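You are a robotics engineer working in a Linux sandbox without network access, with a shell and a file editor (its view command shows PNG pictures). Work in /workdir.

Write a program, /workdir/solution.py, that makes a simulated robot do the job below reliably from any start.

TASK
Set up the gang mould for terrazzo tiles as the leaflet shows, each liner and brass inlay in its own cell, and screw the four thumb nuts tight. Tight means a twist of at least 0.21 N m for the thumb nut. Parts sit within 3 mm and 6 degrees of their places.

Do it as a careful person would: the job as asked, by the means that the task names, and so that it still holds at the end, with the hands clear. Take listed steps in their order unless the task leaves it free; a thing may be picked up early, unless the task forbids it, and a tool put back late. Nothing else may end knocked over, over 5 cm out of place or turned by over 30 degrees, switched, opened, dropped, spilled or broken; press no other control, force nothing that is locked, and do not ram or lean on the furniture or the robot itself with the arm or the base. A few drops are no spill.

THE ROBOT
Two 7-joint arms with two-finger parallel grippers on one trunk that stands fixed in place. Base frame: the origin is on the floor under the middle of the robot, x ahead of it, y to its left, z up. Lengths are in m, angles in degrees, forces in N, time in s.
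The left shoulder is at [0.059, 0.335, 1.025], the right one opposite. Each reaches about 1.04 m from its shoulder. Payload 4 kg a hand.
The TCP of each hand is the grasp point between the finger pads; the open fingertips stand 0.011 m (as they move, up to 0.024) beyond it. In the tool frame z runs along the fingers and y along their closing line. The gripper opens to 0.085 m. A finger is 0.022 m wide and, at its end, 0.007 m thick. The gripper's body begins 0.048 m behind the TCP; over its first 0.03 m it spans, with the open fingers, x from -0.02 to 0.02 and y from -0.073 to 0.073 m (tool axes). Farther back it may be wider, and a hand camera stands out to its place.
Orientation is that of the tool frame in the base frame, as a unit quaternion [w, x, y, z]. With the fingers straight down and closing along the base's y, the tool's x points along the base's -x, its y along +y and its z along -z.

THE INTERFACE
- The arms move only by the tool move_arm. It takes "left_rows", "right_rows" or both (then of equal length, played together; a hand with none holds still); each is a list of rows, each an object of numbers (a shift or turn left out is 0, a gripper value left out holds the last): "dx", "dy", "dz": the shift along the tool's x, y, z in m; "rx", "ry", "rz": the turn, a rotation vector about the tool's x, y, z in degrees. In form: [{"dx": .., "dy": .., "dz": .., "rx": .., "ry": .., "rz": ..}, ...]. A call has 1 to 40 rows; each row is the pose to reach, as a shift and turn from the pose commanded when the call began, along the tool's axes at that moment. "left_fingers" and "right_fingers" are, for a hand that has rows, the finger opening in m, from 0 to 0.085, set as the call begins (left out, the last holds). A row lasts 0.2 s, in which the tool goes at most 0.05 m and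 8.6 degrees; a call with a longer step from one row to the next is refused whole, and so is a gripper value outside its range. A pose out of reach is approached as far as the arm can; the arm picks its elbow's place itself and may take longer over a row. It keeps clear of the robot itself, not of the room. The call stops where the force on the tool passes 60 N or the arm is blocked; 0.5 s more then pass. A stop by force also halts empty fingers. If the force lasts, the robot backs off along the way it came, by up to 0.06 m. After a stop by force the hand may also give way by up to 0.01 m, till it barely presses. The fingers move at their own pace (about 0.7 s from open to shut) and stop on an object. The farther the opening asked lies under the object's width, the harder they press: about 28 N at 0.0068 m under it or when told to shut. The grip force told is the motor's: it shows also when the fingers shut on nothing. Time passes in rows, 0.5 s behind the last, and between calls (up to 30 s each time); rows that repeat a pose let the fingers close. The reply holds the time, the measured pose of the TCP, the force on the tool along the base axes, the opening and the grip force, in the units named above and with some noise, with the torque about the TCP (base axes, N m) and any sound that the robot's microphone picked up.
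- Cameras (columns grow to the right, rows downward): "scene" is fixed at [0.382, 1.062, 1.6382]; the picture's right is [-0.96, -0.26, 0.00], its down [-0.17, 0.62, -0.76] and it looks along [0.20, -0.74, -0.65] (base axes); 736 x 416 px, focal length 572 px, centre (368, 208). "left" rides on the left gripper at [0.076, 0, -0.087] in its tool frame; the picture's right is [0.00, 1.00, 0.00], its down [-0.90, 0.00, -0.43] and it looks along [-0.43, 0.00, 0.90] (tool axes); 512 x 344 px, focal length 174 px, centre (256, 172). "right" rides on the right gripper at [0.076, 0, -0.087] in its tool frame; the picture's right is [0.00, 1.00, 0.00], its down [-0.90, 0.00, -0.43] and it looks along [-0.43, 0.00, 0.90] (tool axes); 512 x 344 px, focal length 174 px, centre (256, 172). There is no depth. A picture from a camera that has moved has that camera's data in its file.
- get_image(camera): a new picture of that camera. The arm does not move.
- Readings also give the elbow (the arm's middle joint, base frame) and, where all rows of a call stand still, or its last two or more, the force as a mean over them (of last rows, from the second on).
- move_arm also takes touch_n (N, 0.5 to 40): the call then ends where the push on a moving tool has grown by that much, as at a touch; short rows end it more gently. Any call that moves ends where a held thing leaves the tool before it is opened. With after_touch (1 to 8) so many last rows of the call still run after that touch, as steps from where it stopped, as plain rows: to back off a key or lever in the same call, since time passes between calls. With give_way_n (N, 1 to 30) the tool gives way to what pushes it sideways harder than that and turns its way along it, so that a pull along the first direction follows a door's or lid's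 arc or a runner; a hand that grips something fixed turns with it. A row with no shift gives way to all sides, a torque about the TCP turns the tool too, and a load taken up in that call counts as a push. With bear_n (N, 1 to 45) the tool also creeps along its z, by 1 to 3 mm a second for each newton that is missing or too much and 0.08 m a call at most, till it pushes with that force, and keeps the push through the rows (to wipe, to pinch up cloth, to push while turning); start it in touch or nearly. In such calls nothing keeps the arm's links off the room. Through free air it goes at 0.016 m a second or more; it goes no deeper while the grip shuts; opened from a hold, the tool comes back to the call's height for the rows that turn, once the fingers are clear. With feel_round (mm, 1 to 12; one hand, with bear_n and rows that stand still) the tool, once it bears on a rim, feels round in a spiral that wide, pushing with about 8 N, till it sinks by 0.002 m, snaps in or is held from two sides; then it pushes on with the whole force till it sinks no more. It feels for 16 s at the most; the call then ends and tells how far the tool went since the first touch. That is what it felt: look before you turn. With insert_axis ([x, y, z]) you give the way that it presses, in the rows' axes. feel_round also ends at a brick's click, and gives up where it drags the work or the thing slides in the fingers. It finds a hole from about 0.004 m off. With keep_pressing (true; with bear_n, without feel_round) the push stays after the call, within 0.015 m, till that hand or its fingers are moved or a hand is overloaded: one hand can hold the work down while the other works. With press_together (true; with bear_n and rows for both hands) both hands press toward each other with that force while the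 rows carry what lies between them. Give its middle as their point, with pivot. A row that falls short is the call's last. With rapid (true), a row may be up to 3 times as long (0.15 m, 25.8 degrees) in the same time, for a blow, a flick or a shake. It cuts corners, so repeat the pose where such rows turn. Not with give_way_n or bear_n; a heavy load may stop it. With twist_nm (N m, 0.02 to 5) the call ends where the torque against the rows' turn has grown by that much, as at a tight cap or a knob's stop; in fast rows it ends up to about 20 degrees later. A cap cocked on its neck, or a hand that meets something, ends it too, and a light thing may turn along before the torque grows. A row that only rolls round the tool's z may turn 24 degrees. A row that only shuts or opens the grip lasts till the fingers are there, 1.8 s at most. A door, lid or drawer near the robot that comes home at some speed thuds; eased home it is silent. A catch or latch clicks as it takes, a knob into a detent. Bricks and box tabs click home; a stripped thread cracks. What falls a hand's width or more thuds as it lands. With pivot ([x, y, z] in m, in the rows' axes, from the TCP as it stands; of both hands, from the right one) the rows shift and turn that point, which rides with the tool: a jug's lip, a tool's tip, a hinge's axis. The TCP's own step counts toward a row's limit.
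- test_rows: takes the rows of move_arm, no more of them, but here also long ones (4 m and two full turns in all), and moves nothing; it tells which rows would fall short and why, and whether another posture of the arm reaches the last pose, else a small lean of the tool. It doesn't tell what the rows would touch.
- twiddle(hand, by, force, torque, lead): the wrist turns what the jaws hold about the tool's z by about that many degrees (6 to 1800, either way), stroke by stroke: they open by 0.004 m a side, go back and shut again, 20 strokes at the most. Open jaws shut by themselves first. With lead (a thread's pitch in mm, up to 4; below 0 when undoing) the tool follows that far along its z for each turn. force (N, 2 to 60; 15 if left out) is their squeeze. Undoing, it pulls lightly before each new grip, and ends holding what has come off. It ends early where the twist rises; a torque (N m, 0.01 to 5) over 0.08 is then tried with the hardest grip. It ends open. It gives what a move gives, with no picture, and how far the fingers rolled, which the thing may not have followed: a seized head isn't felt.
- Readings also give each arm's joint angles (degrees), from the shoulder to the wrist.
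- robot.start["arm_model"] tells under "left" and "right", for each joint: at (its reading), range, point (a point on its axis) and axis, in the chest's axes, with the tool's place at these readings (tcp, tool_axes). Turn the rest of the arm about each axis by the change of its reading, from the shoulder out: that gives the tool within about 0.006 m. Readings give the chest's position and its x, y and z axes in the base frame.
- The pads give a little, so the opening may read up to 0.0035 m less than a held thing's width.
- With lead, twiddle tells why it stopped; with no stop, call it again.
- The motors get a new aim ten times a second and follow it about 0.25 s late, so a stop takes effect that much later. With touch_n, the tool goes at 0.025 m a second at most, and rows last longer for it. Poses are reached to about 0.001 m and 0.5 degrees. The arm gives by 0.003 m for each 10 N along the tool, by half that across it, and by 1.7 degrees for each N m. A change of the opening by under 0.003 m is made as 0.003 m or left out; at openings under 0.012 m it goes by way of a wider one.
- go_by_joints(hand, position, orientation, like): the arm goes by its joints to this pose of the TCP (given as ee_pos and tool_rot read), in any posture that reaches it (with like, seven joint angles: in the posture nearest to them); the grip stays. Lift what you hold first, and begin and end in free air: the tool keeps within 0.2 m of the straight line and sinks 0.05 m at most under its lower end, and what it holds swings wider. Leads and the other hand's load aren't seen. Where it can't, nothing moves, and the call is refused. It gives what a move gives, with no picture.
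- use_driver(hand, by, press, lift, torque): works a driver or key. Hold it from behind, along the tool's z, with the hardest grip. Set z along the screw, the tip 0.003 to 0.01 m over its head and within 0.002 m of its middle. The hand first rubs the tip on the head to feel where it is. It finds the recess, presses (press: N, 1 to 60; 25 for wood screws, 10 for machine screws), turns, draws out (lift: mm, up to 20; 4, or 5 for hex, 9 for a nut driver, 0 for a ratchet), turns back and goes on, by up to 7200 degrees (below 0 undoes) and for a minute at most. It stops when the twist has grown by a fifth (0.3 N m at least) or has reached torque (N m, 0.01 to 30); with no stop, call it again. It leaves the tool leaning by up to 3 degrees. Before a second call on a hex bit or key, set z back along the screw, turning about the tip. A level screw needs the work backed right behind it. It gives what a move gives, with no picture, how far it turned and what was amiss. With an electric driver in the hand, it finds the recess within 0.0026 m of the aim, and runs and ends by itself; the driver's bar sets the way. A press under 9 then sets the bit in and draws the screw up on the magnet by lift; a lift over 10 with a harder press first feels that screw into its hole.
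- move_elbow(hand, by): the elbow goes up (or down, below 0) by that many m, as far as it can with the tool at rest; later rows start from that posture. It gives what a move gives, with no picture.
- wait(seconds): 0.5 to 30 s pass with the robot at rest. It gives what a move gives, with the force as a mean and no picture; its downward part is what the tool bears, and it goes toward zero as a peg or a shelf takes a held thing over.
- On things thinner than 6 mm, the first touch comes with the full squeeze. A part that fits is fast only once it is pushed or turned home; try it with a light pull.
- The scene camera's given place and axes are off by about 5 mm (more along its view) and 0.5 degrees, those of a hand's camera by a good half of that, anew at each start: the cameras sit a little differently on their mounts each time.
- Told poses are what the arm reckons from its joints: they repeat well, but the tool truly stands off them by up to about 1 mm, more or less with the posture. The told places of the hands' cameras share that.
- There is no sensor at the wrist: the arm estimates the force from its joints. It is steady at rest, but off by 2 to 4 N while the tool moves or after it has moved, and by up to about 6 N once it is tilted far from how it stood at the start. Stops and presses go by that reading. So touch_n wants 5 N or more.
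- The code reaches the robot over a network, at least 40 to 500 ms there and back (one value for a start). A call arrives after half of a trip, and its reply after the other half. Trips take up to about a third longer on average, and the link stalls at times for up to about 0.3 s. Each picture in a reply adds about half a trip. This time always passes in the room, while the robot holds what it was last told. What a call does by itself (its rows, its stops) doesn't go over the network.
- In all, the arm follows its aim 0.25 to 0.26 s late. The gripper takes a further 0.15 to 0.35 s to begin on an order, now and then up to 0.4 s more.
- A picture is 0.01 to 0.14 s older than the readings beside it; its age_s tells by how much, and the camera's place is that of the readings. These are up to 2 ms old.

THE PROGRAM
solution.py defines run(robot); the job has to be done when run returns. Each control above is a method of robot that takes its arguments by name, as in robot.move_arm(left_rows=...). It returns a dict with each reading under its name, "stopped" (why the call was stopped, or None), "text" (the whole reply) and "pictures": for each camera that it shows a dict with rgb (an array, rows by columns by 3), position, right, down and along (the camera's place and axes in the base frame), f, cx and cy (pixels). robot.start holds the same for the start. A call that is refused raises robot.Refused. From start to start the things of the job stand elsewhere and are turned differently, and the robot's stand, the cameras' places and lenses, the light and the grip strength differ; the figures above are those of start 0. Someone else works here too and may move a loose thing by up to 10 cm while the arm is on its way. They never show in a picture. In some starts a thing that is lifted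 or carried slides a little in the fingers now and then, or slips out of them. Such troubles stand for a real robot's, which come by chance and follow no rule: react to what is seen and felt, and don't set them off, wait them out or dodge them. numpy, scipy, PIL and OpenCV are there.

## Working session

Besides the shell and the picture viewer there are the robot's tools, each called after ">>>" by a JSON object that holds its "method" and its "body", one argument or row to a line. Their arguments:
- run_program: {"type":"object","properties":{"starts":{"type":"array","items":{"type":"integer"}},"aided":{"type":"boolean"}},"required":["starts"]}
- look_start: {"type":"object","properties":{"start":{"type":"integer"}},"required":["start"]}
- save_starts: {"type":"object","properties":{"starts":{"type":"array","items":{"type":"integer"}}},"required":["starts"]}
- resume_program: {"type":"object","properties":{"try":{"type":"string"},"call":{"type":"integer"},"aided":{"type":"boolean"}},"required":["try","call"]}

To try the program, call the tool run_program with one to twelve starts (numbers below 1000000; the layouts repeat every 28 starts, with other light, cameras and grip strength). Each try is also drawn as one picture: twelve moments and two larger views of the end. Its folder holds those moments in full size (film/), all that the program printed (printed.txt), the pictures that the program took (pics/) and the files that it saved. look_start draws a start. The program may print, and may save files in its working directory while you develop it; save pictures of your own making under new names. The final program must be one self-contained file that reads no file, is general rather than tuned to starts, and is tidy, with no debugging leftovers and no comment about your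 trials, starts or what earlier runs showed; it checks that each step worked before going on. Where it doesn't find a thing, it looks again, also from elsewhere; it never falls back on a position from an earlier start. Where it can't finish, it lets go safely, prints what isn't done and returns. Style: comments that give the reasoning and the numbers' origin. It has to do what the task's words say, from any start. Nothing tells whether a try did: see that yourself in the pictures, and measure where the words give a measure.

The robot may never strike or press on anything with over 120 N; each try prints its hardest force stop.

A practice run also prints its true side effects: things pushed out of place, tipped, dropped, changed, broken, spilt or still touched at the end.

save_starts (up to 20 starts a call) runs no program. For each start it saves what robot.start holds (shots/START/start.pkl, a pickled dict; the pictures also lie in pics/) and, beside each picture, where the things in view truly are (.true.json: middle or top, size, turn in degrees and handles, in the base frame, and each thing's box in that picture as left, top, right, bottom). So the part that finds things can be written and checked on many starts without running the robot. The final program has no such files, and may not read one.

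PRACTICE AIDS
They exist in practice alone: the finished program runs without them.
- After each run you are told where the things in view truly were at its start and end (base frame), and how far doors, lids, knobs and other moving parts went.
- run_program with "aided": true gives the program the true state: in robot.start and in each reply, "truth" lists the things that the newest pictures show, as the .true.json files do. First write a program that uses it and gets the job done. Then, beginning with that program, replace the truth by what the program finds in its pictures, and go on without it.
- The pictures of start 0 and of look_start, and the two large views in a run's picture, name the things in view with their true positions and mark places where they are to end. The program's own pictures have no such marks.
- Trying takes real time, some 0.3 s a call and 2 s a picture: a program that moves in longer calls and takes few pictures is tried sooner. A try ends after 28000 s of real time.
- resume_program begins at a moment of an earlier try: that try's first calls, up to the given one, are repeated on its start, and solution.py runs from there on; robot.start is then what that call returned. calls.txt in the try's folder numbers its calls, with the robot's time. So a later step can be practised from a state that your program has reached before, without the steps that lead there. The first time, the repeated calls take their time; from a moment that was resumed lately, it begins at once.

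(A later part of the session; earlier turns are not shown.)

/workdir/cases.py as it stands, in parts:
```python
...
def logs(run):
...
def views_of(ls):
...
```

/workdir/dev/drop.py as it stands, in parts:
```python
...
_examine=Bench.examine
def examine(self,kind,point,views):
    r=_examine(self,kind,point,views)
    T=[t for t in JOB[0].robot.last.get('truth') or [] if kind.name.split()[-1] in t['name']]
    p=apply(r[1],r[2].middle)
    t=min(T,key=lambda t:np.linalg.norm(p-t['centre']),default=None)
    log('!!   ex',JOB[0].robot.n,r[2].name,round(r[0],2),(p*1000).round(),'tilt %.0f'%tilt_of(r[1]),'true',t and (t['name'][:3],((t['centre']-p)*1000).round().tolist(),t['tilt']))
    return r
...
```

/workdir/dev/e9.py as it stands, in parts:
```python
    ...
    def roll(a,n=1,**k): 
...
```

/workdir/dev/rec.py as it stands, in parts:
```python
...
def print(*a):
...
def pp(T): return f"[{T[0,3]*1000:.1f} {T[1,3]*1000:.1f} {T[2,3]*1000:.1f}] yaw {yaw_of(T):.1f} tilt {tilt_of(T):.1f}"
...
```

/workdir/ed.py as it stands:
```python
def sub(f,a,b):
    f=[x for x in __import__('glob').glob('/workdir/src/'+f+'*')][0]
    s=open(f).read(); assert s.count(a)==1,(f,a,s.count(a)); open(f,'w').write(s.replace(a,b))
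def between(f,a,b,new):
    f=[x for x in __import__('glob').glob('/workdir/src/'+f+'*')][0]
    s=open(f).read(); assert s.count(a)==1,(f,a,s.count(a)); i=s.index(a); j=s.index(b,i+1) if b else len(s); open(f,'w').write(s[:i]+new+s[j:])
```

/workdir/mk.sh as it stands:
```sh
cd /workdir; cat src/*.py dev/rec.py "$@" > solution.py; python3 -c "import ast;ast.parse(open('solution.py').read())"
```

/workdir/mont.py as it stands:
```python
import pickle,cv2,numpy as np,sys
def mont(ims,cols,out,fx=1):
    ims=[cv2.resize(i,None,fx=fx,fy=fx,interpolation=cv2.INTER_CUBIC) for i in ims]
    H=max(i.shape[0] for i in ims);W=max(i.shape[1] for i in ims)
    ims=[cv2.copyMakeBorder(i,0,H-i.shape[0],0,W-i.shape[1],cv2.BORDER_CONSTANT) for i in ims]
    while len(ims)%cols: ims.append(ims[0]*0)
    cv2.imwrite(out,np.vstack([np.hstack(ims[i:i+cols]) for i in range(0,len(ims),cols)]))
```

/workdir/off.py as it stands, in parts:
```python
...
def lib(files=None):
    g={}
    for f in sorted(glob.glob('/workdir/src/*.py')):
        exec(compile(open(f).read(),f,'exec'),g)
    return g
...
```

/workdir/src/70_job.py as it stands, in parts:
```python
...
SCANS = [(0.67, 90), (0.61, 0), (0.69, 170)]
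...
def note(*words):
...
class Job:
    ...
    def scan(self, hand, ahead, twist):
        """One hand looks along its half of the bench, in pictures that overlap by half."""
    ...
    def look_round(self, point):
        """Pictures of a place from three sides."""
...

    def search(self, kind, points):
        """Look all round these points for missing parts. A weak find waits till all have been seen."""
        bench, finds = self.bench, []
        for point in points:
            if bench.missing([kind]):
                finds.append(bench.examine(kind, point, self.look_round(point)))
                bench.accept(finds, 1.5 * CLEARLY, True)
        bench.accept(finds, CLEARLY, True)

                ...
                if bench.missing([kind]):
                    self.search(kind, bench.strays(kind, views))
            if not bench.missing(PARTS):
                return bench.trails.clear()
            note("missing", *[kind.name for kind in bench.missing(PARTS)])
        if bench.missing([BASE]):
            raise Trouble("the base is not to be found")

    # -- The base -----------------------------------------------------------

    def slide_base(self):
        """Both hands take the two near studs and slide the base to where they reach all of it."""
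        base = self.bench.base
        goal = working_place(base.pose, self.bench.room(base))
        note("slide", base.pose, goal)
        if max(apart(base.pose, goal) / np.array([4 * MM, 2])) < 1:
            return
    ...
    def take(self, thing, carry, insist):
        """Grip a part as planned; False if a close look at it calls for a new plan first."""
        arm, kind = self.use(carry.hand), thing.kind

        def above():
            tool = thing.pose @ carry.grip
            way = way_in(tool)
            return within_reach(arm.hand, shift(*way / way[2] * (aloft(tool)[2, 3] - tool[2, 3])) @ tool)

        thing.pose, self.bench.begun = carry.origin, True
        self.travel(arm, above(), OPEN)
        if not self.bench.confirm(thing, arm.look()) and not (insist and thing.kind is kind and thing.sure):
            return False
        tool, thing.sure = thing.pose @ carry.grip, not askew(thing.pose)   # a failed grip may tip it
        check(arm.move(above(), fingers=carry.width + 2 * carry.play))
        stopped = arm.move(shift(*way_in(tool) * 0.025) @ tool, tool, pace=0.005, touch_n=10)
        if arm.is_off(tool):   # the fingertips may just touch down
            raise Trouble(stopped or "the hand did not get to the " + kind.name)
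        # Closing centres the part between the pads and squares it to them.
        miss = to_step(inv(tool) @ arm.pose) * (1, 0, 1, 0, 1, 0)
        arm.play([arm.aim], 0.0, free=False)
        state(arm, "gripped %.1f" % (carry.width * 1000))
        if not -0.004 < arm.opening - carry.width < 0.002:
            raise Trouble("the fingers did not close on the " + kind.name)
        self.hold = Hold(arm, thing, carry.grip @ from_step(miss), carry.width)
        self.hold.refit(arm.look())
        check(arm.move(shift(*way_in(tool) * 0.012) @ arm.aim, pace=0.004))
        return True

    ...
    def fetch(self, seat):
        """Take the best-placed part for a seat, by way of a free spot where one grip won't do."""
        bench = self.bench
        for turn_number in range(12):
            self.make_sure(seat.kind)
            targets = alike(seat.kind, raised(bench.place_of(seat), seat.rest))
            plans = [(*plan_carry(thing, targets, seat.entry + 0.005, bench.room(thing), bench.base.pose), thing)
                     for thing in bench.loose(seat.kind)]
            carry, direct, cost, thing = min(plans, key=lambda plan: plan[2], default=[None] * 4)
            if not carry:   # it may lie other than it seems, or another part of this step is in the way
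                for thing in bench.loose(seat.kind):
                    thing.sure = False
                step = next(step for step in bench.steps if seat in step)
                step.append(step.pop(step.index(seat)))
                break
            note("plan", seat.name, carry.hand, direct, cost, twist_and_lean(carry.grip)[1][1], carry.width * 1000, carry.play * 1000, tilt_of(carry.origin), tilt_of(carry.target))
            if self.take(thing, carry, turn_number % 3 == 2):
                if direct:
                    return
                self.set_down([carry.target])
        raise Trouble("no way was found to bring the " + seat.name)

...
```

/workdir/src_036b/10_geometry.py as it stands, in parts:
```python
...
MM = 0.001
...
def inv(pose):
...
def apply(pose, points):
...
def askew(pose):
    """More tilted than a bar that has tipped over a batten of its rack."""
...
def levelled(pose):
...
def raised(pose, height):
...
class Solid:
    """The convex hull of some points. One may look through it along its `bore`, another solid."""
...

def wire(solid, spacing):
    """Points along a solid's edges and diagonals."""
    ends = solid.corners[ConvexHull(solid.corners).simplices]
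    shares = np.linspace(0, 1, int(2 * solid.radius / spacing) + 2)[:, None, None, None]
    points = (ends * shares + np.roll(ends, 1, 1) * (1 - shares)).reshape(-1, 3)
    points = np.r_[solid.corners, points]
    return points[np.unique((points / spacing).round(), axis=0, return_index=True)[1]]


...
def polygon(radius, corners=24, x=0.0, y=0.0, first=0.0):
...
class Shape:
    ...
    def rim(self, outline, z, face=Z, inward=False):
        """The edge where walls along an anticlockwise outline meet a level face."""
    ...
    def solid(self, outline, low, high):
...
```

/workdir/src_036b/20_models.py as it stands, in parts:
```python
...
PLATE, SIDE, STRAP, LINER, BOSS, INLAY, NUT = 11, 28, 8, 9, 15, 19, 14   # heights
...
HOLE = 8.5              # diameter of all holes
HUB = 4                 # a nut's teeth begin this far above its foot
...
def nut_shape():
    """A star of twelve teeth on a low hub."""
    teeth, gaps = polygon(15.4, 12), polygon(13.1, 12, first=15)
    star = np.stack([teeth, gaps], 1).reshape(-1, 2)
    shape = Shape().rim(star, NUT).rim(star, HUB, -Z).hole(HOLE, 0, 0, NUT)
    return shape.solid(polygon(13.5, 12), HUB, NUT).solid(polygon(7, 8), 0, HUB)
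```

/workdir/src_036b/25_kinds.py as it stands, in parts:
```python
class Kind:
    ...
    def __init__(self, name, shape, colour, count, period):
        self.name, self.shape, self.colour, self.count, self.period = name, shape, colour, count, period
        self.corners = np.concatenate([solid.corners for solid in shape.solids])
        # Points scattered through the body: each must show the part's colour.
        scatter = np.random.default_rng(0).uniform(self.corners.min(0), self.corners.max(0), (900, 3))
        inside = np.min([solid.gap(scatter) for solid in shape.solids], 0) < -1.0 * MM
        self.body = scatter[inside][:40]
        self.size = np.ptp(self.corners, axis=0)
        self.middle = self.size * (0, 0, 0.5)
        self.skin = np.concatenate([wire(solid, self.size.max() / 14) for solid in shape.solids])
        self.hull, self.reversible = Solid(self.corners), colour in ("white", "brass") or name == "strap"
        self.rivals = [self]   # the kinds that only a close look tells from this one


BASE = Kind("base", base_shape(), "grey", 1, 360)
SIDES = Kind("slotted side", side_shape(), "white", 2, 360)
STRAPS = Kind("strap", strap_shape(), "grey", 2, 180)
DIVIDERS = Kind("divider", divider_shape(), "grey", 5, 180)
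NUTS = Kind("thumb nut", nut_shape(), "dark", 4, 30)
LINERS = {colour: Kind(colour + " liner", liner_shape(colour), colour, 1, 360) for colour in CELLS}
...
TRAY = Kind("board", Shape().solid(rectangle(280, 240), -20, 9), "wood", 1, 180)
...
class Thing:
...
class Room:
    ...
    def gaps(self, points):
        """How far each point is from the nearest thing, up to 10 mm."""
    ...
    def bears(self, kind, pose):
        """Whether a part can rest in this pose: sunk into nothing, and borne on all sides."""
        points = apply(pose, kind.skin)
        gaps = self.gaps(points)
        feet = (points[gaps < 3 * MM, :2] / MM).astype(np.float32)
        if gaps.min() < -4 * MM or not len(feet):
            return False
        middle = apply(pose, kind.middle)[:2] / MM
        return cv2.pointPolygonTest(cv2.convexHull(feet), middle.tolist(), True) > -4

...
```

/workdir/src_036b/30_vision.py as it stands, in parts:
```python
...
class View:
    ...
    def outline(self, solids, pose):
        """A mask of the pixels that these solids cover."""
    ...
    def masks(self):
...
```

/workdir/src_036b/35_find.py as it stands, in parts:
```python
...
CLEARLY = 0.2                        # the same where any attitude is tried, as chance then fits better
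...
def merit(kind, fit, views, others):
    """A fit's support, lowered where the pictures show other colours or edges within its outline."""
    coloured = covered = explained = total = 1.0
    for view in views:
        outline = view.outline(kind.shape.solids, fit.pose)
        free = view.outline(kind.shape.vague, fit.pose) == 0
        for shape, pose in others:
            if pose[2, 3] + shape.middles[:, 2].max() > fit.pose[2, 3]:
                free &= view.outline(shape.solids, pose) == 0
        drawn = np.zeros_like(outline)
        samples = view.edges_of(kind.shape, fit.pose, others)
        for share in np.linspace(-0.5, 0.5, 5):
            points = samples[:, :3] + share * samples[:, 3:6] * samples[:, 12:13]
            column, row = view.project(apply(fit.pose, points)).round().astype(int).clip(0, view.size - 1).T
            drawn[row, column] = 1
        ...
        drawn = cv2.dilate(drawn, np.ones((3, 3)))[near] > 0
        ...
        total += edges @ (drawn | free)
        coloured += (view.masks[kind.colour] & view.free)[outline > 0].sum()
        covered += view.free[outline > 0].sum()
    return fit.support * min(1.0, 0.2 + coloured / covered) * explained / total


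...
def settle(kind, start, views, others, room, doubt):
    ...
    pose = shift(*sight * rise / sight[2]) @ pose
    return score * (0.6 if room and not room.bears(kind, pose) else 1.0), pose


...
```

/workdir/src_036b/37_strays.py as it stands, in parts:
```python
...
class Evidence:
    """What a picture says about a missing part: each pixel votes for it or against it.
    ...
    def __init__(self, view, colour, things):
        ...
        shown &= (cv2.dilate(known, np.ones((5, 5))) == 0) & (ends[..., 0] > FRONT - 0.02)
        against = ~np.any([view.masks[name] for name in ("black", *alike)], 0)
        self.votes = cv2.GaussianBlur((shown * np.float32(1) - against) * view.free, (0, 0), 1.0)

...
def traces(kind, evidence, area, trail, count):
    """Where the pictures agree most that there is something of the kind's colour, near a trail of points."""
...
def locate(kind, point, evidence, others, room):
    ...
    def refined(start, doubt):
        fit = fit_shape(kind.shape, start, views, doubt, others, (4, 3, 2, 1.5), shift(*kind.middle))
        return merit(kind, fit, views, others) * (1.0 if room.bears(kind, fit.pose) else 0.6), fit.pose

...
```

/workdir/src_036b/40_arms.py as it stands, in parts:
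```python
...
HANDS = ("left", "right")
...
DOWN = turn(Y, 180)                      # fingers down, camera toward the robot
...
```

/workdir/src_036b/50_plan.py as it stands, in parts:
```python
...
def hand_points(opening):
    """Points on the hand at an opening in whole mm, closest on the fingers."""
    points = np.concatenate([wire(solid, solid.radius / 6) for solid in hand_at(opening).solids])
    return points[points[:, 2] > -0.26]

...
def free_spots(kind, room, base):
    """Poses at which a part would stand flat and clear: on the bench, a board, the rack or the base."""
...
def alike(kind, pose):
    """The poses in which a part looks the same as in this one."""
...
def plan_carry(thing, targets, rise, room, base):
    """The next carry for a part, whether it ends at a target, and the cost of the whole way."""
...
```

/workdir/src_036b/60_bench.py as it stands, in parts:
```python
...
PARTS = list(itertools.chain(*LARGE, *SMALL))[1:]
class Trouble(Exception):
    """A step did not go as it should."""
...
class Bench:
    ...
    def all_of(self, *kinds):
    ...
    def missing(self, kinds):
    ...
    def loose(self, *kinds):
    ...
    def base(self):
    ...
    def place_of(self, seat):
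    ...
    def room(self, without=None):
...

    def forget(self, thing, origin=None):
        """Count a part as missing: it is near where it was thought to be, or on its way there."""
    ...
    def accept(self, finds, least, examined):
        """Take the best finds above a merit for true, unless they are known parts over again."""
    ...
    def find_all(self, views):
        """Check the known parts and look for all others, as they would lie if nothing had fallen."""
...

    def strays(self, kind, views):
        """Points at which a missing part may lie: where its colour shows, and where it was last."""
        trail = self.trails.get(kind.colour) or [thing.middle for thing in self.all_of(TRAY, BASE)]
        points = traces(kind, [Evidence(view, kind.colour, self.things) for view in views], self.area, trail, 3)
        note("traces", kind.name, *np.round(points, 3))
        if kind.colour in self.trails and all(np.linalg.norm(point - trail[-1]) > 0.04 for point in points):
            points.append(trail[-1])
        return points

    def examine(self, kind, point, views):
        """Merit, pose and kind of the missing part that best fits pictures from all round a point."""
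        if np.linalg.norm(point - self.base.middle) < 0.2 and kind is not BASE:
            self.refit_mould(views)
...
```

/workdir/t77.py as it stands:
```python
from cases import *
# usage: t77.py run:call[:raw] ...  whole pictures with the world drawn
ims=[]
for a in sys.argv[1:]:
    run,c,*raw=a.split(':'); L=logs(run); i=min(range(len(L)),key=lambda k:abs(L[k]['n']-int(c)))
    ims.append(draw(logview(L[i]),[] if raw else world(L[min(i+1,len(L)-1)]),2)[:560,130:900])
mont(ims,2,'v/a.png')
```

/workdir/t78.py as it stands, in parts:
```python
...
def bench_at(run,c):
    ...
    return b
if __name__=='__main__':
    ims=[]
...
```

View /workdir/v/a.png

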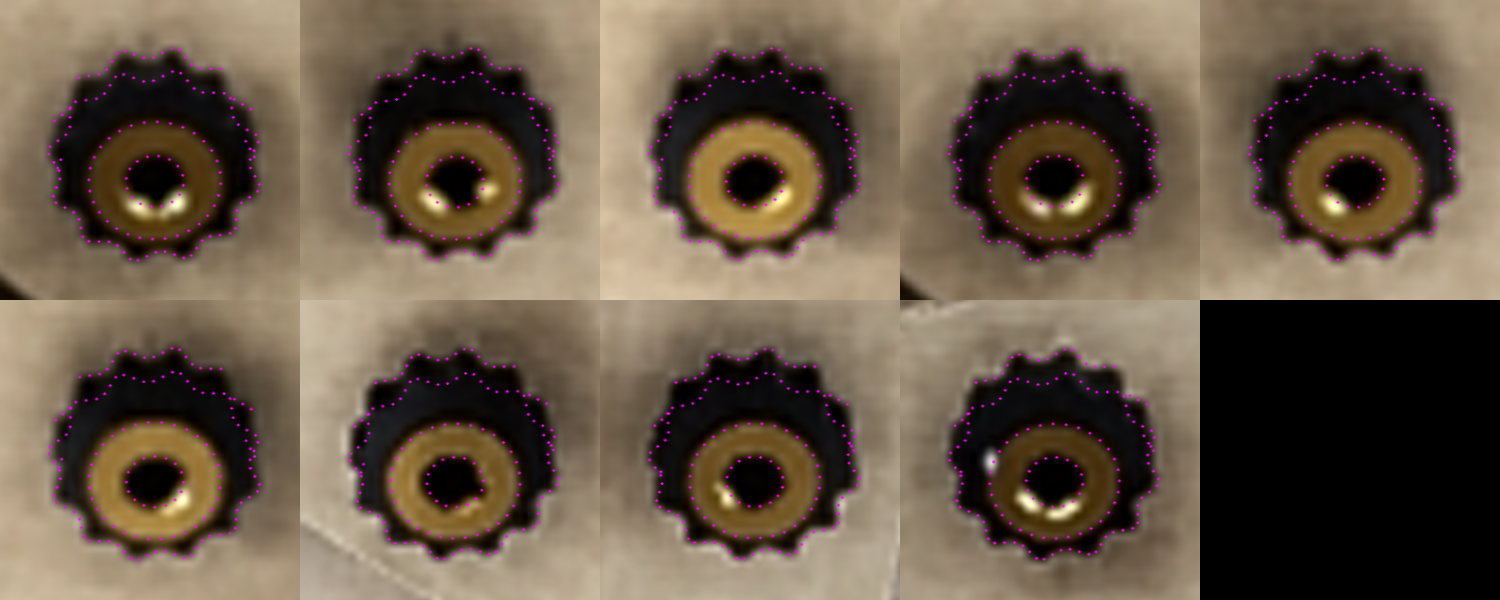

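```bash
cd /workdir && python3 - <<'E'
from ed import *
sub('25','''    """A star of twelve teeth on a low hub."""''','''    """A star of twelve teeth on a low brass hub."""''')
sub('25','''    return shape.solid(polygon(13.5, 12), HUB, NUT).solid(polygon(7, 8), 0, HUB)
''','''    shape.rim(polygon(9.2, 16), 0, -Z).rim(polygon(HOLE / 2, 16), 0, -Z, inward=True)
    return shape.solid(polygon(13.5, 12), HUB, NUT).solid(polygon(9.2, 12), 0, HUB)
''')
sub('25','''        self.skin = np.concatenate([wire(solid, self.size.max() / 14) for solid in shape.solids])
        self.hull, self.reversible = Solid(self.corners), colour in ("white", "brass") or name == "strap"
        self.rivals = [self]   # the kinds that only a close look tells from this one
''','''        self.hull, self.reversible = Solid(self.corners), colour in ("white", "brass") or name == "strap"
        self.rivals = [self]   # the kinds that only a close look tells from this one

    @functools.cached_property
    def skin(self):
        """Points all over the surface, so close that no stud fits between them."""
        return np.concatenate([cover(solid, 5 * MM) for solid in self.shape.solids])
''')
sub('10','''def wire(solid, spacing):
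    """Points along a solid's edges and diagonals."""
    ends = solid.corners[ConvexHull(solid.corners).simplices]
    shares = np.linspace(0, 1, int(2 * solid.radius / spacing) + 2)[:, None, None, None]
    points = (ends * shares + np.roll(ends, 1, 1) * (1 - shares)).reshape(-1, 3)
''','''def cover(solid, spacing, faces=True):
    """Points on a solid's faces, or only along its edges and diagonals."""
    count = int(2 * solid.radius / spacing) + 1
    shares = np.array([(i, j, count - i - j) for i in range(count + 1) for j in range(count + 1 - i)]) / count
    shares = shares if faces else shares[shares.min(1) == 0]
    points = (shares @ solid.corners[ConvexHull(solid.corners).simplices]).reshape(-1, 3)
''')
sub('50','wire(solid, solid.radius / 6)','cover(solid, solid.radius / 6, False)')
sub('25','''        """Whether a part can rest in this pose: sunk into nothing, and borne on all sides."""''','''        """How likely a part is to rest in this pose: best if sunk into nothing and borne on all sides."""''')
sub('25','''            return False
        middle = apply(pose, kind.middle)[:2] / MM
        return cv2.pointPolygonTest(cv2.convexHull(feet), middle.tolist(), True) > -4
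''','''            return 0.6
        middle = apply(pose, kind.middle)[:2] / MM
        return 1.0 if cv2.pointPolygonTest(cv2.convexHull(feet), middle.tolist(), True) > -4 else 0.75
''')
sub('35','score * (0.6 if room and not room.bears(kind, pose) else 1.0), pose','score * (room.bears(kind, pose) if room else 1.0), pose')
sub('37','(1.0 if room.bears(kind, fit.pose) else 0.6)','room.bears(kind, fit.pose)')
sub('35','''        coloured += (view.masks[kind.colour] & view.free)[outline > 0].sum()
''','''        shown = view.masks[kind.colour]
        if kind is NUTS and apply(inv(fit.pose), view.eye)[2] < 0:   # its hub faces the camera
            hub = view.outline(kind.shape.solids[1:], fit.pose) > 0
            shown = np.where(hub, view.masks["brass"] | view.masks["yellow"], shown)
        coloured += (shown & view.free)[outline > 0].sum()
''')
sub('37','''        against = ~np.any([view.masks[name] for name in ("black", *alike)], 0)
''','''        hub = ("brass", "yellow") * (colour == "dark")   # a nut's, which may be up
        against = ~np.any([view.masks[name] for name in ("black", *alike, *hub)], 0)
''')
E
time python3 t87.py 037_start120:1:2 037_start119:1:14; python3 - <<'E'
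from off import *
for k in PARTS+[BASE]: print(k.name,len(k.skin),end='; ')
E
```

```text
1 33 examined red liner 0.41 0.38 [524.0 -139.6 745.4] yaw -177.7 tilt 15.0 [ 0.523 -0.14   0.79 ]
   now [0.41, 0.38] [523.96 -139.63 745.40] yaw -177.69 tilt 15.01
2 41 examined hexagon inlay 0.41 0.38 [835.8 -418.1 744.2] yaw -78.2 tilt 15.8 [ 0.839 -0.418  0.772]
   now [0.41, 0.38] [835.81 -418.10 744.18] yaw -78.25 tilt 15.77
1 34 examined red liner 0.44 0.41 [526.5 104.1 745.8] yaw 175.1 tilt 13.0 [0.524 0.105 0.763]
   now [0.44, 0.41] [526.49 104.12 745.79] yaw 175.09 tilt 12.94
2 44 examined yellow liner 0.46 0.43 [536.3 185.6 748.2] yaw -79.7 tilt 12.5 [0.535 0.186 0.79 ]
   now [0.46, 0.43] [536.34 185.60 748.15] yaw -79.67 tilt 12.50
3 51 examined round inlay 0.44 0.41 [539.9 -150.8 747.5] yaw -45.0 tilt 23.9 [ 0.535 -0.15   0.769]
   now [0.44, 0.41] [539.94 -150.80 747.52] yaw 164.91 tilt 23.93
4 61 examined thumb nut 0.53 0.49 [540.9 -268.4 747.2] yaw 123.4 tilt 41.6 [ 0.534 -0.268  0.768]
   now [0.53, 0.49] [540.93 -268.48 747.25] yaw 153.36 tilt 41.55
5 121 examined slotted side 0.0 0.02 [822.4 345.4 757.0] yaw -1.9 tilt 0.0 [0.816 0.39  0.778]
   now [0.0, 0.01] [809.79 349.80 740.00] yaw 39.48 tilt 0.00
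6 128 examined slotted side 0.0 0.04 [688.9 506.4 757.0] yaw 133.3 tilt 0.0 [0.74  0.46  0.779]
   now [0.06, 0.04] [731.47 444.49 794.80] yaw -46.02 tilt 26.05
7 136 examined slotted side 0.06 0.02 [858.0 328.9 785.5] yaw 133.8 tilt 0.0 [0.838 0.347 0.79 ]
   now [0.0, 0.02] [808.53 383.24 757.00] yaw 151.89 tilt 0.00
8 143 examined slotted side 0.14 0.06 [799.1 389.8 785.6] yaw -46.2 tilt 0.0 [0.772 0.333 0.769]
   now [0.15, 0.06] [796.53 392.43 785.65] yaw -46.20 tilt 0.00
9 194 examined slotted side 0.26 0.05 [777.5 412.2 785.5] yaw -46.0 tilt 0.0 [0.811 0.389 0.79 ]
   now [0.27, 0.07] [765.92 424.13 785.58] yaw -45.98 tilt 0.00
10 201 examined slotted side 0.04 0.05 [781.8 408.9 757.0] yaw 133.8 tilt 0.0 [0.738 0.461 0.768]
   now [0.06, 0.06] [771.69 418.40 757.00] yaw 133.88 tilt 0.00
11 209 examined slotted side 0.04 0.03 [855.6 317.4 793.5] yaw 134.1 tilt 22.3 [0.847 0.348 0.758]
   now [0.05, 0.03] [836.63 368.86 799.02] yaw 134.16 tilt 80.15
12 216 examined slotted side 0.16 0.05 [794.2 395.0 785.3] yaw -46.0 tilt 0.0 [0.772 0.333 0.779]
   now [0.15, 0.05] [795.47 393.64 785.26] yaw -46.05 tilt 0.00
13 258 examined slotted side 0.62 0.57 [753.3 336.5 754.5] yaw 153.6 tilt 6.5 [0.755 0.337 0.756]
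   now [0.62, 0.57] [753.29 336.52 754.48] yaw 153.57 tilt 6.45
14 267 examined slotted side 0.32 0.58 [669.7 427.6 757.0] yaw -3.1 tilt 0.0 [0.67  0.428 0.787]
   now [0.58, 0.58] [669.62 427.22 757.85] yaw -3.07 tilt 0.00
slotted side 258; strap 41; red liner 240; blue liner 218; green liner 217; yellow liner 231; divider 184; round inlay 582; square inlay 226; hexagon inlay 246; thumb nut 474; base 182; Traceback (most recent call last):
  File "<stdin>", line 2, in <module>
  File "/workdir/ed.py", line 3, in sub
    s=open(f).read(); assert s.count(a)==1,(f,a,s.count(a)); open(f,'w').write(s.replace(a,b))
                             ^^^^^^^^^^^^^
AssertionError: ('/workdir/src/25_kinds.py', '    """A star of twelve teeth on a low hub."""', 0)

real	2m3.387s
user	2m34.105s
sys	0m0.653s
```

```bash
cd /workdir && cat > ed.py <<'E'
import glob
def _f(a):
    F=[f for f in glob.glob('/workdir/src/*.py') if a in open(f).read()]
    assert len(F)==1 and open(F[0]).read().count(a)==1,(F,a); return F[0],open(F[0]).read()
def sub(*w):
    a,b=w[-2:]; f,s=_f(a); open(f,'w').write(s.replace(a,b))
def between(*w):
    a,b,new=w[-3:]; f,s=_f(a); i=s.index(a); j=s.index(b,i+1) if b else len(s); open(f,'w').write(s[:i]+new+s[j:])
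E
python3 - <<'E'
from ed import *
sub('25','''    """A star of twelve teeth on a low hub."""''','''    """A star of twelve teeth on a low brass hub."""''')
sub('25','''    return shape.solid(polygon(13.5, 12), HUB, NUT).solid(polygon(7, 8), 0, HUB)
''','''    shape.rim(polygon(9.2, 16), 0, -Z).rim(polygon(HOLE / 2, 16), 0, -Z, inward=True)
    return shape.solid(polygon(13.5, 12), HUB, NUT).solid(polygon(9.2, 12), 0, HUB)
''')
sub('25','''        self.skin = np.concatenate([wire(solid, self.size.max() / 14) for solid in shape.solids])
        self.hull, self.reversible = Solid(self.corners), colour in ("white", "brass") or name == "strap"
        self.rivals = [self]   # the kinds that only a close look tells from this one
''','''        self.hull, self.reversible = Solid(self.corners), colour in ("white", "brass") or name == "strap"
        self.rivals = [self]   # the kinds that only a close look tells from this one

    @functools.cached_property
    def skin(self):
        """Points all over the surface, so close that no stud fits between them."""
        return np.concatenate([cover(solid, 5 * MM) for solid in self.shape.solids])
''')
sub('10','''def wire(solid, spacing):
    """Points along a solid's edges and diagonals."""
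    ends = solid.corners[ConvexHull(solid.corners).simplices]
    shares = np.linspace(0, 1, int(2 * solid.radius / spacing) + 2)[:, None, None, None]
    points = (ends * shares + np.roll(ends, 1, 1) * (1 - shares)).reshape(-1, 3)
''','''def cover(solid, spacing, faces=True):
    """Points on a solid's faces, or only along its edges and diagonals."""
    count = int(2 * solid.radius / spacing) + 1
    shares = np.array([(i, j, count - i - j) for i in range(count + 1) for j in range(count + 1 - i)]) / count
    shares = shares if faces else shares[shares.min(1) == 0]
    points = (shares @ solid.corners[ConvexHull(solid.corners).simplices]).reshape(-1, 3)
''')
sub('50','wire(solid, solid.radius / 6)','cover(solid, solid.radius / 6, False)')
sub('25','''        """Whether a part can rest in this pose: sunk into nothing, and borne on all sides."""''','''        """How likely a part is to rest in this pose: best if sunk into nothing and borne on all sides."""''')
sub('25','''            return False
        middle = apply(pose, kind.middle)[:2] / MM
        return cv2.pointPolygonTest(cv2.convexHull(feet), middle.tolist(), True) > -4
''','''            return 0.6
        middle = apply(pose, kind.middle)[:2] / MM
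        return 1.0 if cv2.pointPolygonTest(cv2.convexHull(feet), middle.tolist(), True) > -4 else 0.75
''')
sub('35','score * (0.6 if room and not room.bears(kind, pose) else 1.0), pose','score * (room.bears(kind, pose) if room else 1.0), pose')
sub('37','(1.0 if room.bears(kind, fit.pose) else 0.6)','room.bears(kind, fit.pose)')
sub('35','''        coloured += (view.masks[kind.colour] & view.free)[outline > 0].sum()
''','''        shown = view.masks[kind.colour]
        if kind is NUTS and apply(inv(fit.pose), view.eye)[2] < 0:   # its hub faces the camera
            hub = view.outline(kind.shape.solids[1:], fit.pose) > 0
            shown = np.where(hub, view.masks["brass"] | view.masks["yellow"], shown)
        coloured += (shown & view.free)[outline > 0].sum()
''')
sub('37','''        against = ~np.any([view.masks[name] for name in ("black", *alike)], 0)
''','''        hub = ("brass", "yellow") * (colour == "dark")   # a nut's, which may be up
        against = ~np.any([view.masks[name] for name in ("black", *alike, *hub)], 0)
''')
E
grep -c examined runs/037_start119/trace.txt; grep -n examined runs/037_start119/trace.txt | awk '{print NR, $0}' | sed -n 15,34p | cut -c1-110;  python3 t87.py 037_start120:3:4; python3 - <<'E'
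from off import *
for k in PARTS+[BASE]: print(k.name,len(k.skin),end='; ')
E
sed -n 68,136p runs/037_start119/trace.txt | grep -v look | cut -c1-150
```

```text
72
15 258:  examined blue liner 0.39 0.38 [573.3 276.9 748.7] yaw -131.7 tilt 0.0
16 342:  examined round inlay 0.5 0.49 [600.6 45.6 748.2] yaw -23.9 tilt 0.0
17 585:  examined thumb nut 0.21 0.21 [678.1 -254.2 746.1] yaw 28.9 tilt 0.0
18 691:  examined thumb nut 0.18 0.18 [605.8 155.4 749.0] yaw 60.8 tilt 0.0
19 697:  examined thumb nut 0.06 0.1 [636.9 139.0 749.7] yaw 149.5 tilt 60.1
20 702:  examined thumb nut 0.08 0.17 [734.5 167.5 740.0] yaw -45.1 tilt 0.0
21 707:  examined thumb nut 0.03 0.02 [516.2 129.6 792.6] yaw -172.9 tilt 84.9
22 727:  examined thumb nut 0.18 0.18 [606.5 156.0 746.0] yaw 0.8 tilt 0.0
23 733:  examined thumb nut 0.18 0.18 [606.6 156.0 746.0] yaw 91.0 tilt 0.0
24 738:  examined thumb nut 0.09 0.13 [719.0 172.9 742.2] yaw 140.4 tilt 18.6
25 743:  examined thumb nut 0.07 0.06 [635.8 141.3 783.3] yaw 8.5 tilt 80.6
26 763:  examined thumb nut 0.05 0.05 [638.2 144.5 748.5] yaw 156.6 tilt 54.3
27 769:  examined thumb nut 0.06 0.07 [640.5 144.0 747.3] yaw -134.5 tilt 49.3
28 774:  examined thumb nut 0.17 0.23 [687.5 172.3 740.0] yaw 136.5 tilt 0.0
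29 779:  examined thumb nut 0.07 0.05 [652.3 139.6 800.0] yaw 98.1 tilt 93.5
30 811:  examined thumb nut 0.06 0.08 [638.3 140.5 750.0] yaw 95.8 tilt 62.1
31 816:  examined thumb nut 0.08 0.06 [741.3 183.1 786.4] yaw 44.3 tilt 60.1
32 821:  examined thumb nut 0.04 0.02 [503.5 131.8 790.7] yaw -126.1 tilt 75.8
33 841:  examined thumb nut 0.09 0.18 [738.1 164.4 740.0] yaw -164.0 tilt 0.0
34 846:  examined thumb nut 0.06 0.07 [640.7 143.5 747.5] yaw 136.4 tilt 49.9
3 210 examined yellow liner 0.36 0.21 0.16 [730.1 2.0 776.6] yaw 85.7 tilt 150.6 [0.724 0.002 0.79 ]
   now [0.52, 0.21, 0.16] [725.59 2.34 768.69] yaw 86.65 tilt 29.55
4 245 examined yellow liner 0.36 0.21 0.15 [730.1 2.0 776.7] yaw 85.4 tilt 150.5 [0.727 0.002 0.79 ]
   now [0.52, 0.21, 0.15] [725.57 2.36 768.86] yaw 86.68 tilt 29.55
slotted side 2706; strap 858; red liner 454; blue liner 438; green liner 468; yellow liner 456; divider 320; round inlay 162; square inlay 170; hexagon inlay 166; thumb nut 140; base 4114; !! 222 s: stopped in row 7 (left hand): the held thing left the tool; the commanded pose is now the measured one
  traces slotted side [0.808 0.389 0.794] [0.74  0.459 0.794] [0.836 0.347 0.794]
  examined slotted side 0.0 0.02 [822.4 345.4 757.0] yaw -1.9 tilt 0.0
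  examined slotted side 0.0 0.04 [688.9 506.4 757.0] yaw 133.3 tilt 0.0
  examined slotted side 0.06 0.02 [858.0 328.9 785.5] yaw 133.8 tilt 0.0
  mould 0.59 0.59 2607 [ 0.26 -0.12 -0.04  0.01  0.01 -0.14]
  examined slotted side 0.14 0.06 [799.1 389.8 785.6] yaw -46.2 tilt 0.0
  missing slotted side
  traces slotted side [0.808 0.389 0.794] [0.738 0.461 0.794] [0.836 0.347 0.794]
  examined slotted side 0.26 0.05 [777.5 412.2 785.5] yaw -46.0 tilt 0.0
  examined slotted side 0.04 0.05 [781.8 408.9 757.0] yaw 133.8 tilt 0.0
  examined slotted side 0.04 0.03 [855.6 317.4 793.5] yaw 134.1 tilt 22.3
  mould 0.61 0.61 2613 [ 0.05  1.47 -0.02  0.01  0.03  0.03]
  examined slotted side 0.16 0.05 [794.2 395.0 785.3] yaw -46.0 tilt 0.0
  found slotted side [777.5 412.2 785.0] yaw -46.0 tilt 0.0
  plan slotted side, pin side left False 4.25 5.0 30.2 6.0 0.0 0.0
  confirm slotted side 0.66 0.57 [-0.01 -0.34  0.    0.    0.   -0.1 ]
gripped 30.2 l [672.5 427.7 794.1] e [-0.3 -0.4  0.5] [ 0.38  0.18 -0.07] F [-0.5  3.  -1.2] Tq [-0.53, -0.33, -0.11] w 29.9 27.4 t 587.8  
  held 0.43 0.43 0.22 [ 0.05 -0.11  0.1   0.    0.1   0.  ]
```

```bash
cd /workdir && (python3 t87.py 037_start119:17:18 037_start119:22:23 037_start119:26:28 &  python3 t84.py 037_start120:210:yellow_liner; wait); sed -n 60,140p runs/037_start119/trace.txt | awk '/look/{printf "%s", $3 " "; next}{print}' | cut -c1-130 | head -24; python3 t77.py 037_start119:106:r 037_start119:108:r 037_start119:139 037_start119:194
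```

```text
17 967 examined thumb nut 0.21 0.21 [678.1 -254.2 746.1] yaw 28.9 tilt 0.0 [ 0.678 -0.254  0.764]
   now [0.59, 0.21] [678.10 -254.31 763.92] yaw -34.29 tilt 180.00
18 1192 examined thumb nut 0.18 0.18 [605.8 155.4 749.0] yaw 60.8 tilt 0.0 [0.608 0.157 0.79 ]
   now [0.53, 0.18] [606.62 156.14 763.95] yaw 42.97 tilt 180.00
22 1273 examined thumb nut 0.18 0.18 [606.5 156.0 746.0] yaw 0.8 tilt 0.0 [0.608 0.157 0.79 ]
   now [0.55, 0.18] [606.44 156.00 763.98] yaw -74.29 tilt 180.00
23 1282 examined thumb nut 0.18 0.18 [606.6 156.0 746.0] yaw 91.0 tilt 0.0 [0.606 0.152 0.767]
   now [0.55, 0.18] [606.58 155.98 764.07] yaw -106.98 tilt 180.00
26 1336 examined thumb nut 0.05 0.05 [638.2 144.5 748.5] yaw 156.6 tilt 54.3 [0.608 0.157 0.786]
   now [0.55, 0.18] [606.50 156.05 763.96] yaw -95.71 tilt 180.00
27 1346 examined thumb nut 0.06 0.07 [640.5 144.0 747.3] yaw -134.5 tilt 49.3 [0.608 0.151 0.776]
   now [0.54, 0.18] [606.51 156.10 763.85] yaw 146.31 tilt 180.00
28 1355 examined thumb nut 0.17 0.23 [687.5 172.3 740.0] yaw 136.5 tilt 0.0 [0.709 0.178 0.778]
   now [0.15, 0.21] [696.37 172.66 740.00] yaw -15.03 tilt 0.00
  mould 0.24 0.54 769 [ 5.02  4.78  0.02 -0.    0.   -0.32]
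== checkpoint base call 75 t 197.6 cpu 51
  plan slotted side, pin side left True 1.88 20.0 30.2 6.0 0.0 0.0
78   confirm slotted side 0.78 0.68 [-0.15 -0.18  0.    0.    0.    0.01]
gripped 30.2 l [756.8 596.  777.6] e [-0.2 -0.1 -0.4] [-0.07 -0.05 -0.04] F [-1.2  2.2  0.4] Tq [-0.3, -0.13, -0.16] w 29.9 27.6 t
82   held 0.76 0.76 0.59 [ 0.73  0.01  0.11 -0.12  0.02  0.05]
!! 222 s: stopped in row 7 (left hand): the held thing left the tool; the commanded pose is now the measured one
89 91 93 95 97 99 104 106 108 110 112 114   traces slotted side [0.808 0.389 0.794] [0.74  0.459 0.794] [0.836 0.347 0.794]
117 119 121   examined slotted side 0.0 0.02 [822.4 345.4 757.0] yaw -1.9 tilt 0.0
124 126 128   examined slotted side 0.0 0.04 [688.9 506.4 757.0] yaw 133.3 tilt 0.0
132 134 136   examined slotted side 0.06 0.02 [858.0 328.9 785.5] yaw 133.8 tilt 0.0
139 141 143   mould 0.59 0.59 2607 [ 0.26 -0.12 -0.04  0.01  0.01 -0.14]
  examined slotted side 0.14 0.06 [799.1 389.8 785.6] yaw -46.2 tilt 0.0
  missing slotted side
145 149 153 157 161 163 167 171 175 179 183 185   traces slotted side [0.808 0.389 0.794] [0.738 0.461 0.794] [0.836 0.347 0.794]
190 192 194   examined slotted side 0.26 0.05 [777.5 412.2 785.5] yaw -46.0 tilt 0.0
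197 199 201   examined slotted side 0.04 0.05 [781.8 408.9 757.0] yaw 133.8 tilt 0.0
205 207 209   examined slotted side 0.04 0.03 [855.6 317.4 793.5] yaw 134.1 tilt 22.3
212 214 216   mould 0.61 0.61 2613 [ 0.05  1.47 -0.02  0.01  0.03  0.03]
  examined slotted side 0.16 0.05 [794.2 395.0 785.3] yaw -46.0 tilt 0.0
  found slotted side [777.5 412.2 785.0] yaw -46.0 tilt 0.0
  plan slotted side, pin side left False 4.25 5.0 30.2 6.0 0.0 0.0
218   confirm slotted side 0.66 0.57 [-0.01 -0.34  0.    0.    0.   -0.1 ]
gripped 30.2 l [672.5 427.7 794.1] e [-0.3 -0.4  0.5] [ 0.38  0.18 -0.07] F [-0.5  3.  -1.2] Tq [-0.53, -0.33, -0.11] w 29.9 27.4 
```

View /workdir/v/a.png

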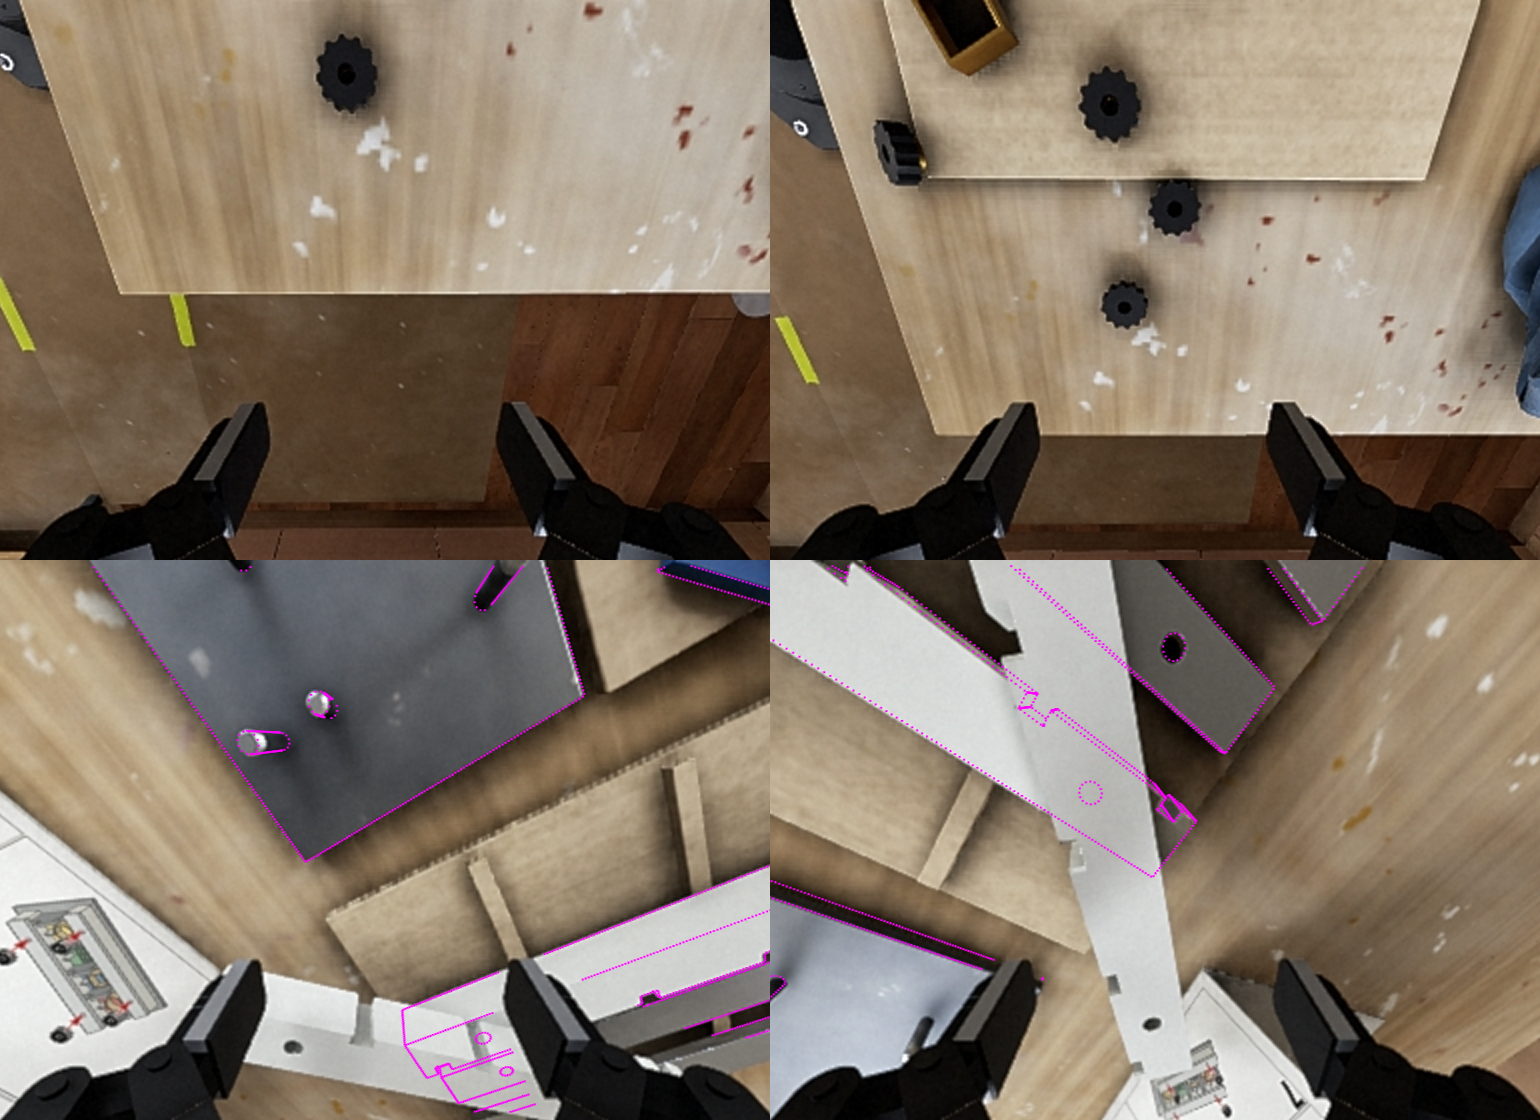

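```bash
cd /workdir && cat > t90.py <<'E'
from t78 import *
import time
def replay(b,t):
    k=t.kind; room=b.room(t)
    seat=next(s for s in b.seats if s.kind is k and not s.thing)
    for leg in range(4):
        t0=time.time(); c,direct,cost=plan_carry(t,alike(k,raised(b.place_of(seat),seat.rest)),seat.entry+.005,room,b.base.pose)
        if not c: print('  NONE',round(time.time()-t0,1),len(free_spots(k,room,b.base.pose))); break
        print('  ',c.hand,direct,round(cost,1),'w',round(c.width*1000,1),'play',c.play,pp(c.origin@c.grip@DOWN),'->',pp(c.target@c.grip@DOWN),'|',pp(c.target),round(time.time()-t0,1))
        if direct: break
        t.pose=c.target
        if k is SIDES and askew(t.pose): t.pose=levelled(t.pose); t.pose[2,3]=apply(c.target,k.corners)[:,2].min()
def case(run,ns,k,p):
    L=logs(run); V=views_of([l for l in L if l['n'] in ns]); b=bench_at(run,ns[-1])
    for s in b.seats:
        if s.kind is NUTS:
            for t in b.loose(NUTS):
                if np.linalg.norm(t.pose[:2,3]-b.place_of(s)[:2,3])<.004: s.thing=t
    s,pose,k=b.examine(k,np.array(p),V); print(k.name,round(s,2),pp(pose)); t=Thing(k,pose); b.things.append(t); return b,t
if __name__=='__main__':
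    replay(*case('037_start120',(204,208,210),LINERS['yellow'],(.724,.002,.778)))
    replay(*case('037_start119',(963,965,967),NUTS,(.678,-.254,.757)))
E
python3 t90.py
```

```text
yellow liner 0.52 [725.60 2.34 767.81] yaw 86.65 tilt 29.53
   left False 15.1 w 48.3 play 0.006 [723.06 2.37 798.19] yaw 176.59 tilt 5.48 -> [680.87 147.38 774.19] yaw -120.66 tilt 35.00 | [689.63 162.16 749.00] yaw 149.34 tilt 0.00 3.5
   left True 1.6 w 26.7 play 0.006 [692.74 167.40 783.93] yaw -120.66 tilt 10.00 -> [733.95 8.63 785.93] yaw 179.34 tilt 10.00 | [727.86 8.70 751.00] yaw 89.34 tilt 0.00 0.2
thumb nut 0.59 [678.10 -254.31 763.00] yaw -89.12 tilt 180.00
   left False 16.7 w 30.0 play 0.006 [674.96 -241.62 773.69] yaw 103.94 tilt 50.00 -> [564.67 230.96 775.11] yaw -119.44 tilt 40.00 | [559.42 221.66 762.04] yaw 75.56 tilt 90.00 5.1
   left False 15.2 w 30.0 play 0.006 [546.51 198.79 773.39] yaw 60.56 tilt 50.00 -> [599.78 27.95 775.26] yaw -134.44 tilt 40.00 | [607.73 36.06 749.00] yaw -119.44 tilt 0.00 2.3
   left True 0.7 w 30.0 play 0.006 [606.40 36.40 777.11] yaw 165.56 tilt 5.00 -> [774.39 244.33 821.41] yaw -164.44 tilt 5.00 | [775.71 244.70 793.30] yaw -89.44 tilt 0.00 0.1
```

```bash
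cd /workdir && python3 - <<'E'
from ed import *
between('''    def search(self, kind, points):''','''    # -- The base ---''','''    def search(self, kind, points, views):
        """Look all round these points for missing parts, and then where the pictures suggest.

        A weak find waits till all those places have been seen.
        """
        bench, finds = self.bench, []
        for point in itertools.chain(points, bench.strays(kind, views)):
            finds.append(bench.examine(kind, point, self.look_round(point)))
            bench.accept(finds, 1.5 * CLEARLY, True)
            if not bench.missing([kind]):
                break
        bench.accept(finds, CLEARLY, True)

    def make_sure(self, kinds, views=()):
        for thing in self.bench.loose(*kinds):
            if not thing.sure:
                self.bench.forget(thing)
                self.search(thing.kind, [thing.middle], views)

    def survey(self):
        """Check the known parts and look for all others, from new sides while any is missing."""
        bench, views = self.bench, []
        for ahead, twist in SCANS:
            views += [view for hand in HANDS for view in self.scan(hand, ahead, twist)]
            bench.find_all(views)
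            if bench.missing([BASE]):
                continue
            self.make_sure(PARTS, views)
            for kind in dict.fromkeys(bench.missing(PARTS)):
                if bench.missing([kind]):
                    self.search(kind, [], views)
            if not bench.missing(PARTS):
                return
            note("missing", *[kind.name for kind in bench.missing(PARTS)])
        if bench.missing([BASE]):
            raise Trouble("the base is not to be found")

''')
sub('self.make_sure(seat.kind)','self.make_sure([seat.kind])')
between('''    def strays(self, kind, views):''','''    def examine(''','''    def strays(self, kind, views):
        """Points at which a missing part may lie: where its colour shows, and where it was last."""
        last = self.trails.get(kind.colour, [])
        trail = last if last and self.begun else last + [thing.middle for thing in self.all_of(TRAY, BASE)]
        evidence = [Evidence(view, kind.colour, self.things) for view in views]
        points = traces(kind, evidence, self.area, trail, 3) if views else []
        note("traces", kind.name, *np.round(points, 3))
        yield from points
        if views and last and all(np.linalg.norm(point - last[-1]) > 0.04 for point in points):
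            yield last[-1]

''')
sub('''    def forget(self, thing, origin=None):''','''    def urgency(self, thing):
        """A part that lies on the mould is to be taken first, and one that lies under another last."""
        on_mould = (np.abs(apply(inv(self.base.pose), thing.middle)) < BASE.size / 2)[:2].all()
        covered = self.room(thing).gaps(apply(raised(thing.pose, 0.01), thing.kind.skin)).min() < -3 * MM
        return int(on_mould) - int(covered)

    def forget(self, thing, origin=None):''')
sub('''min(plans, key=lambda plan: plan[2], default=[None] * 4)''','''min(plans, key=lambda plan: plan[2] - 30 * bench.urgency(plan[3]),
                                             default=[None] * 4)''')
E
cat > dev/par.py <<'E'
SEED=1
PROB=dict(side=.3,liner=.55,inlay=.55,divider=.4,strap=.5,nut=.8)
E
bash mk.sh dev/drop.py dev/par.py
```

```text
(no output)
```

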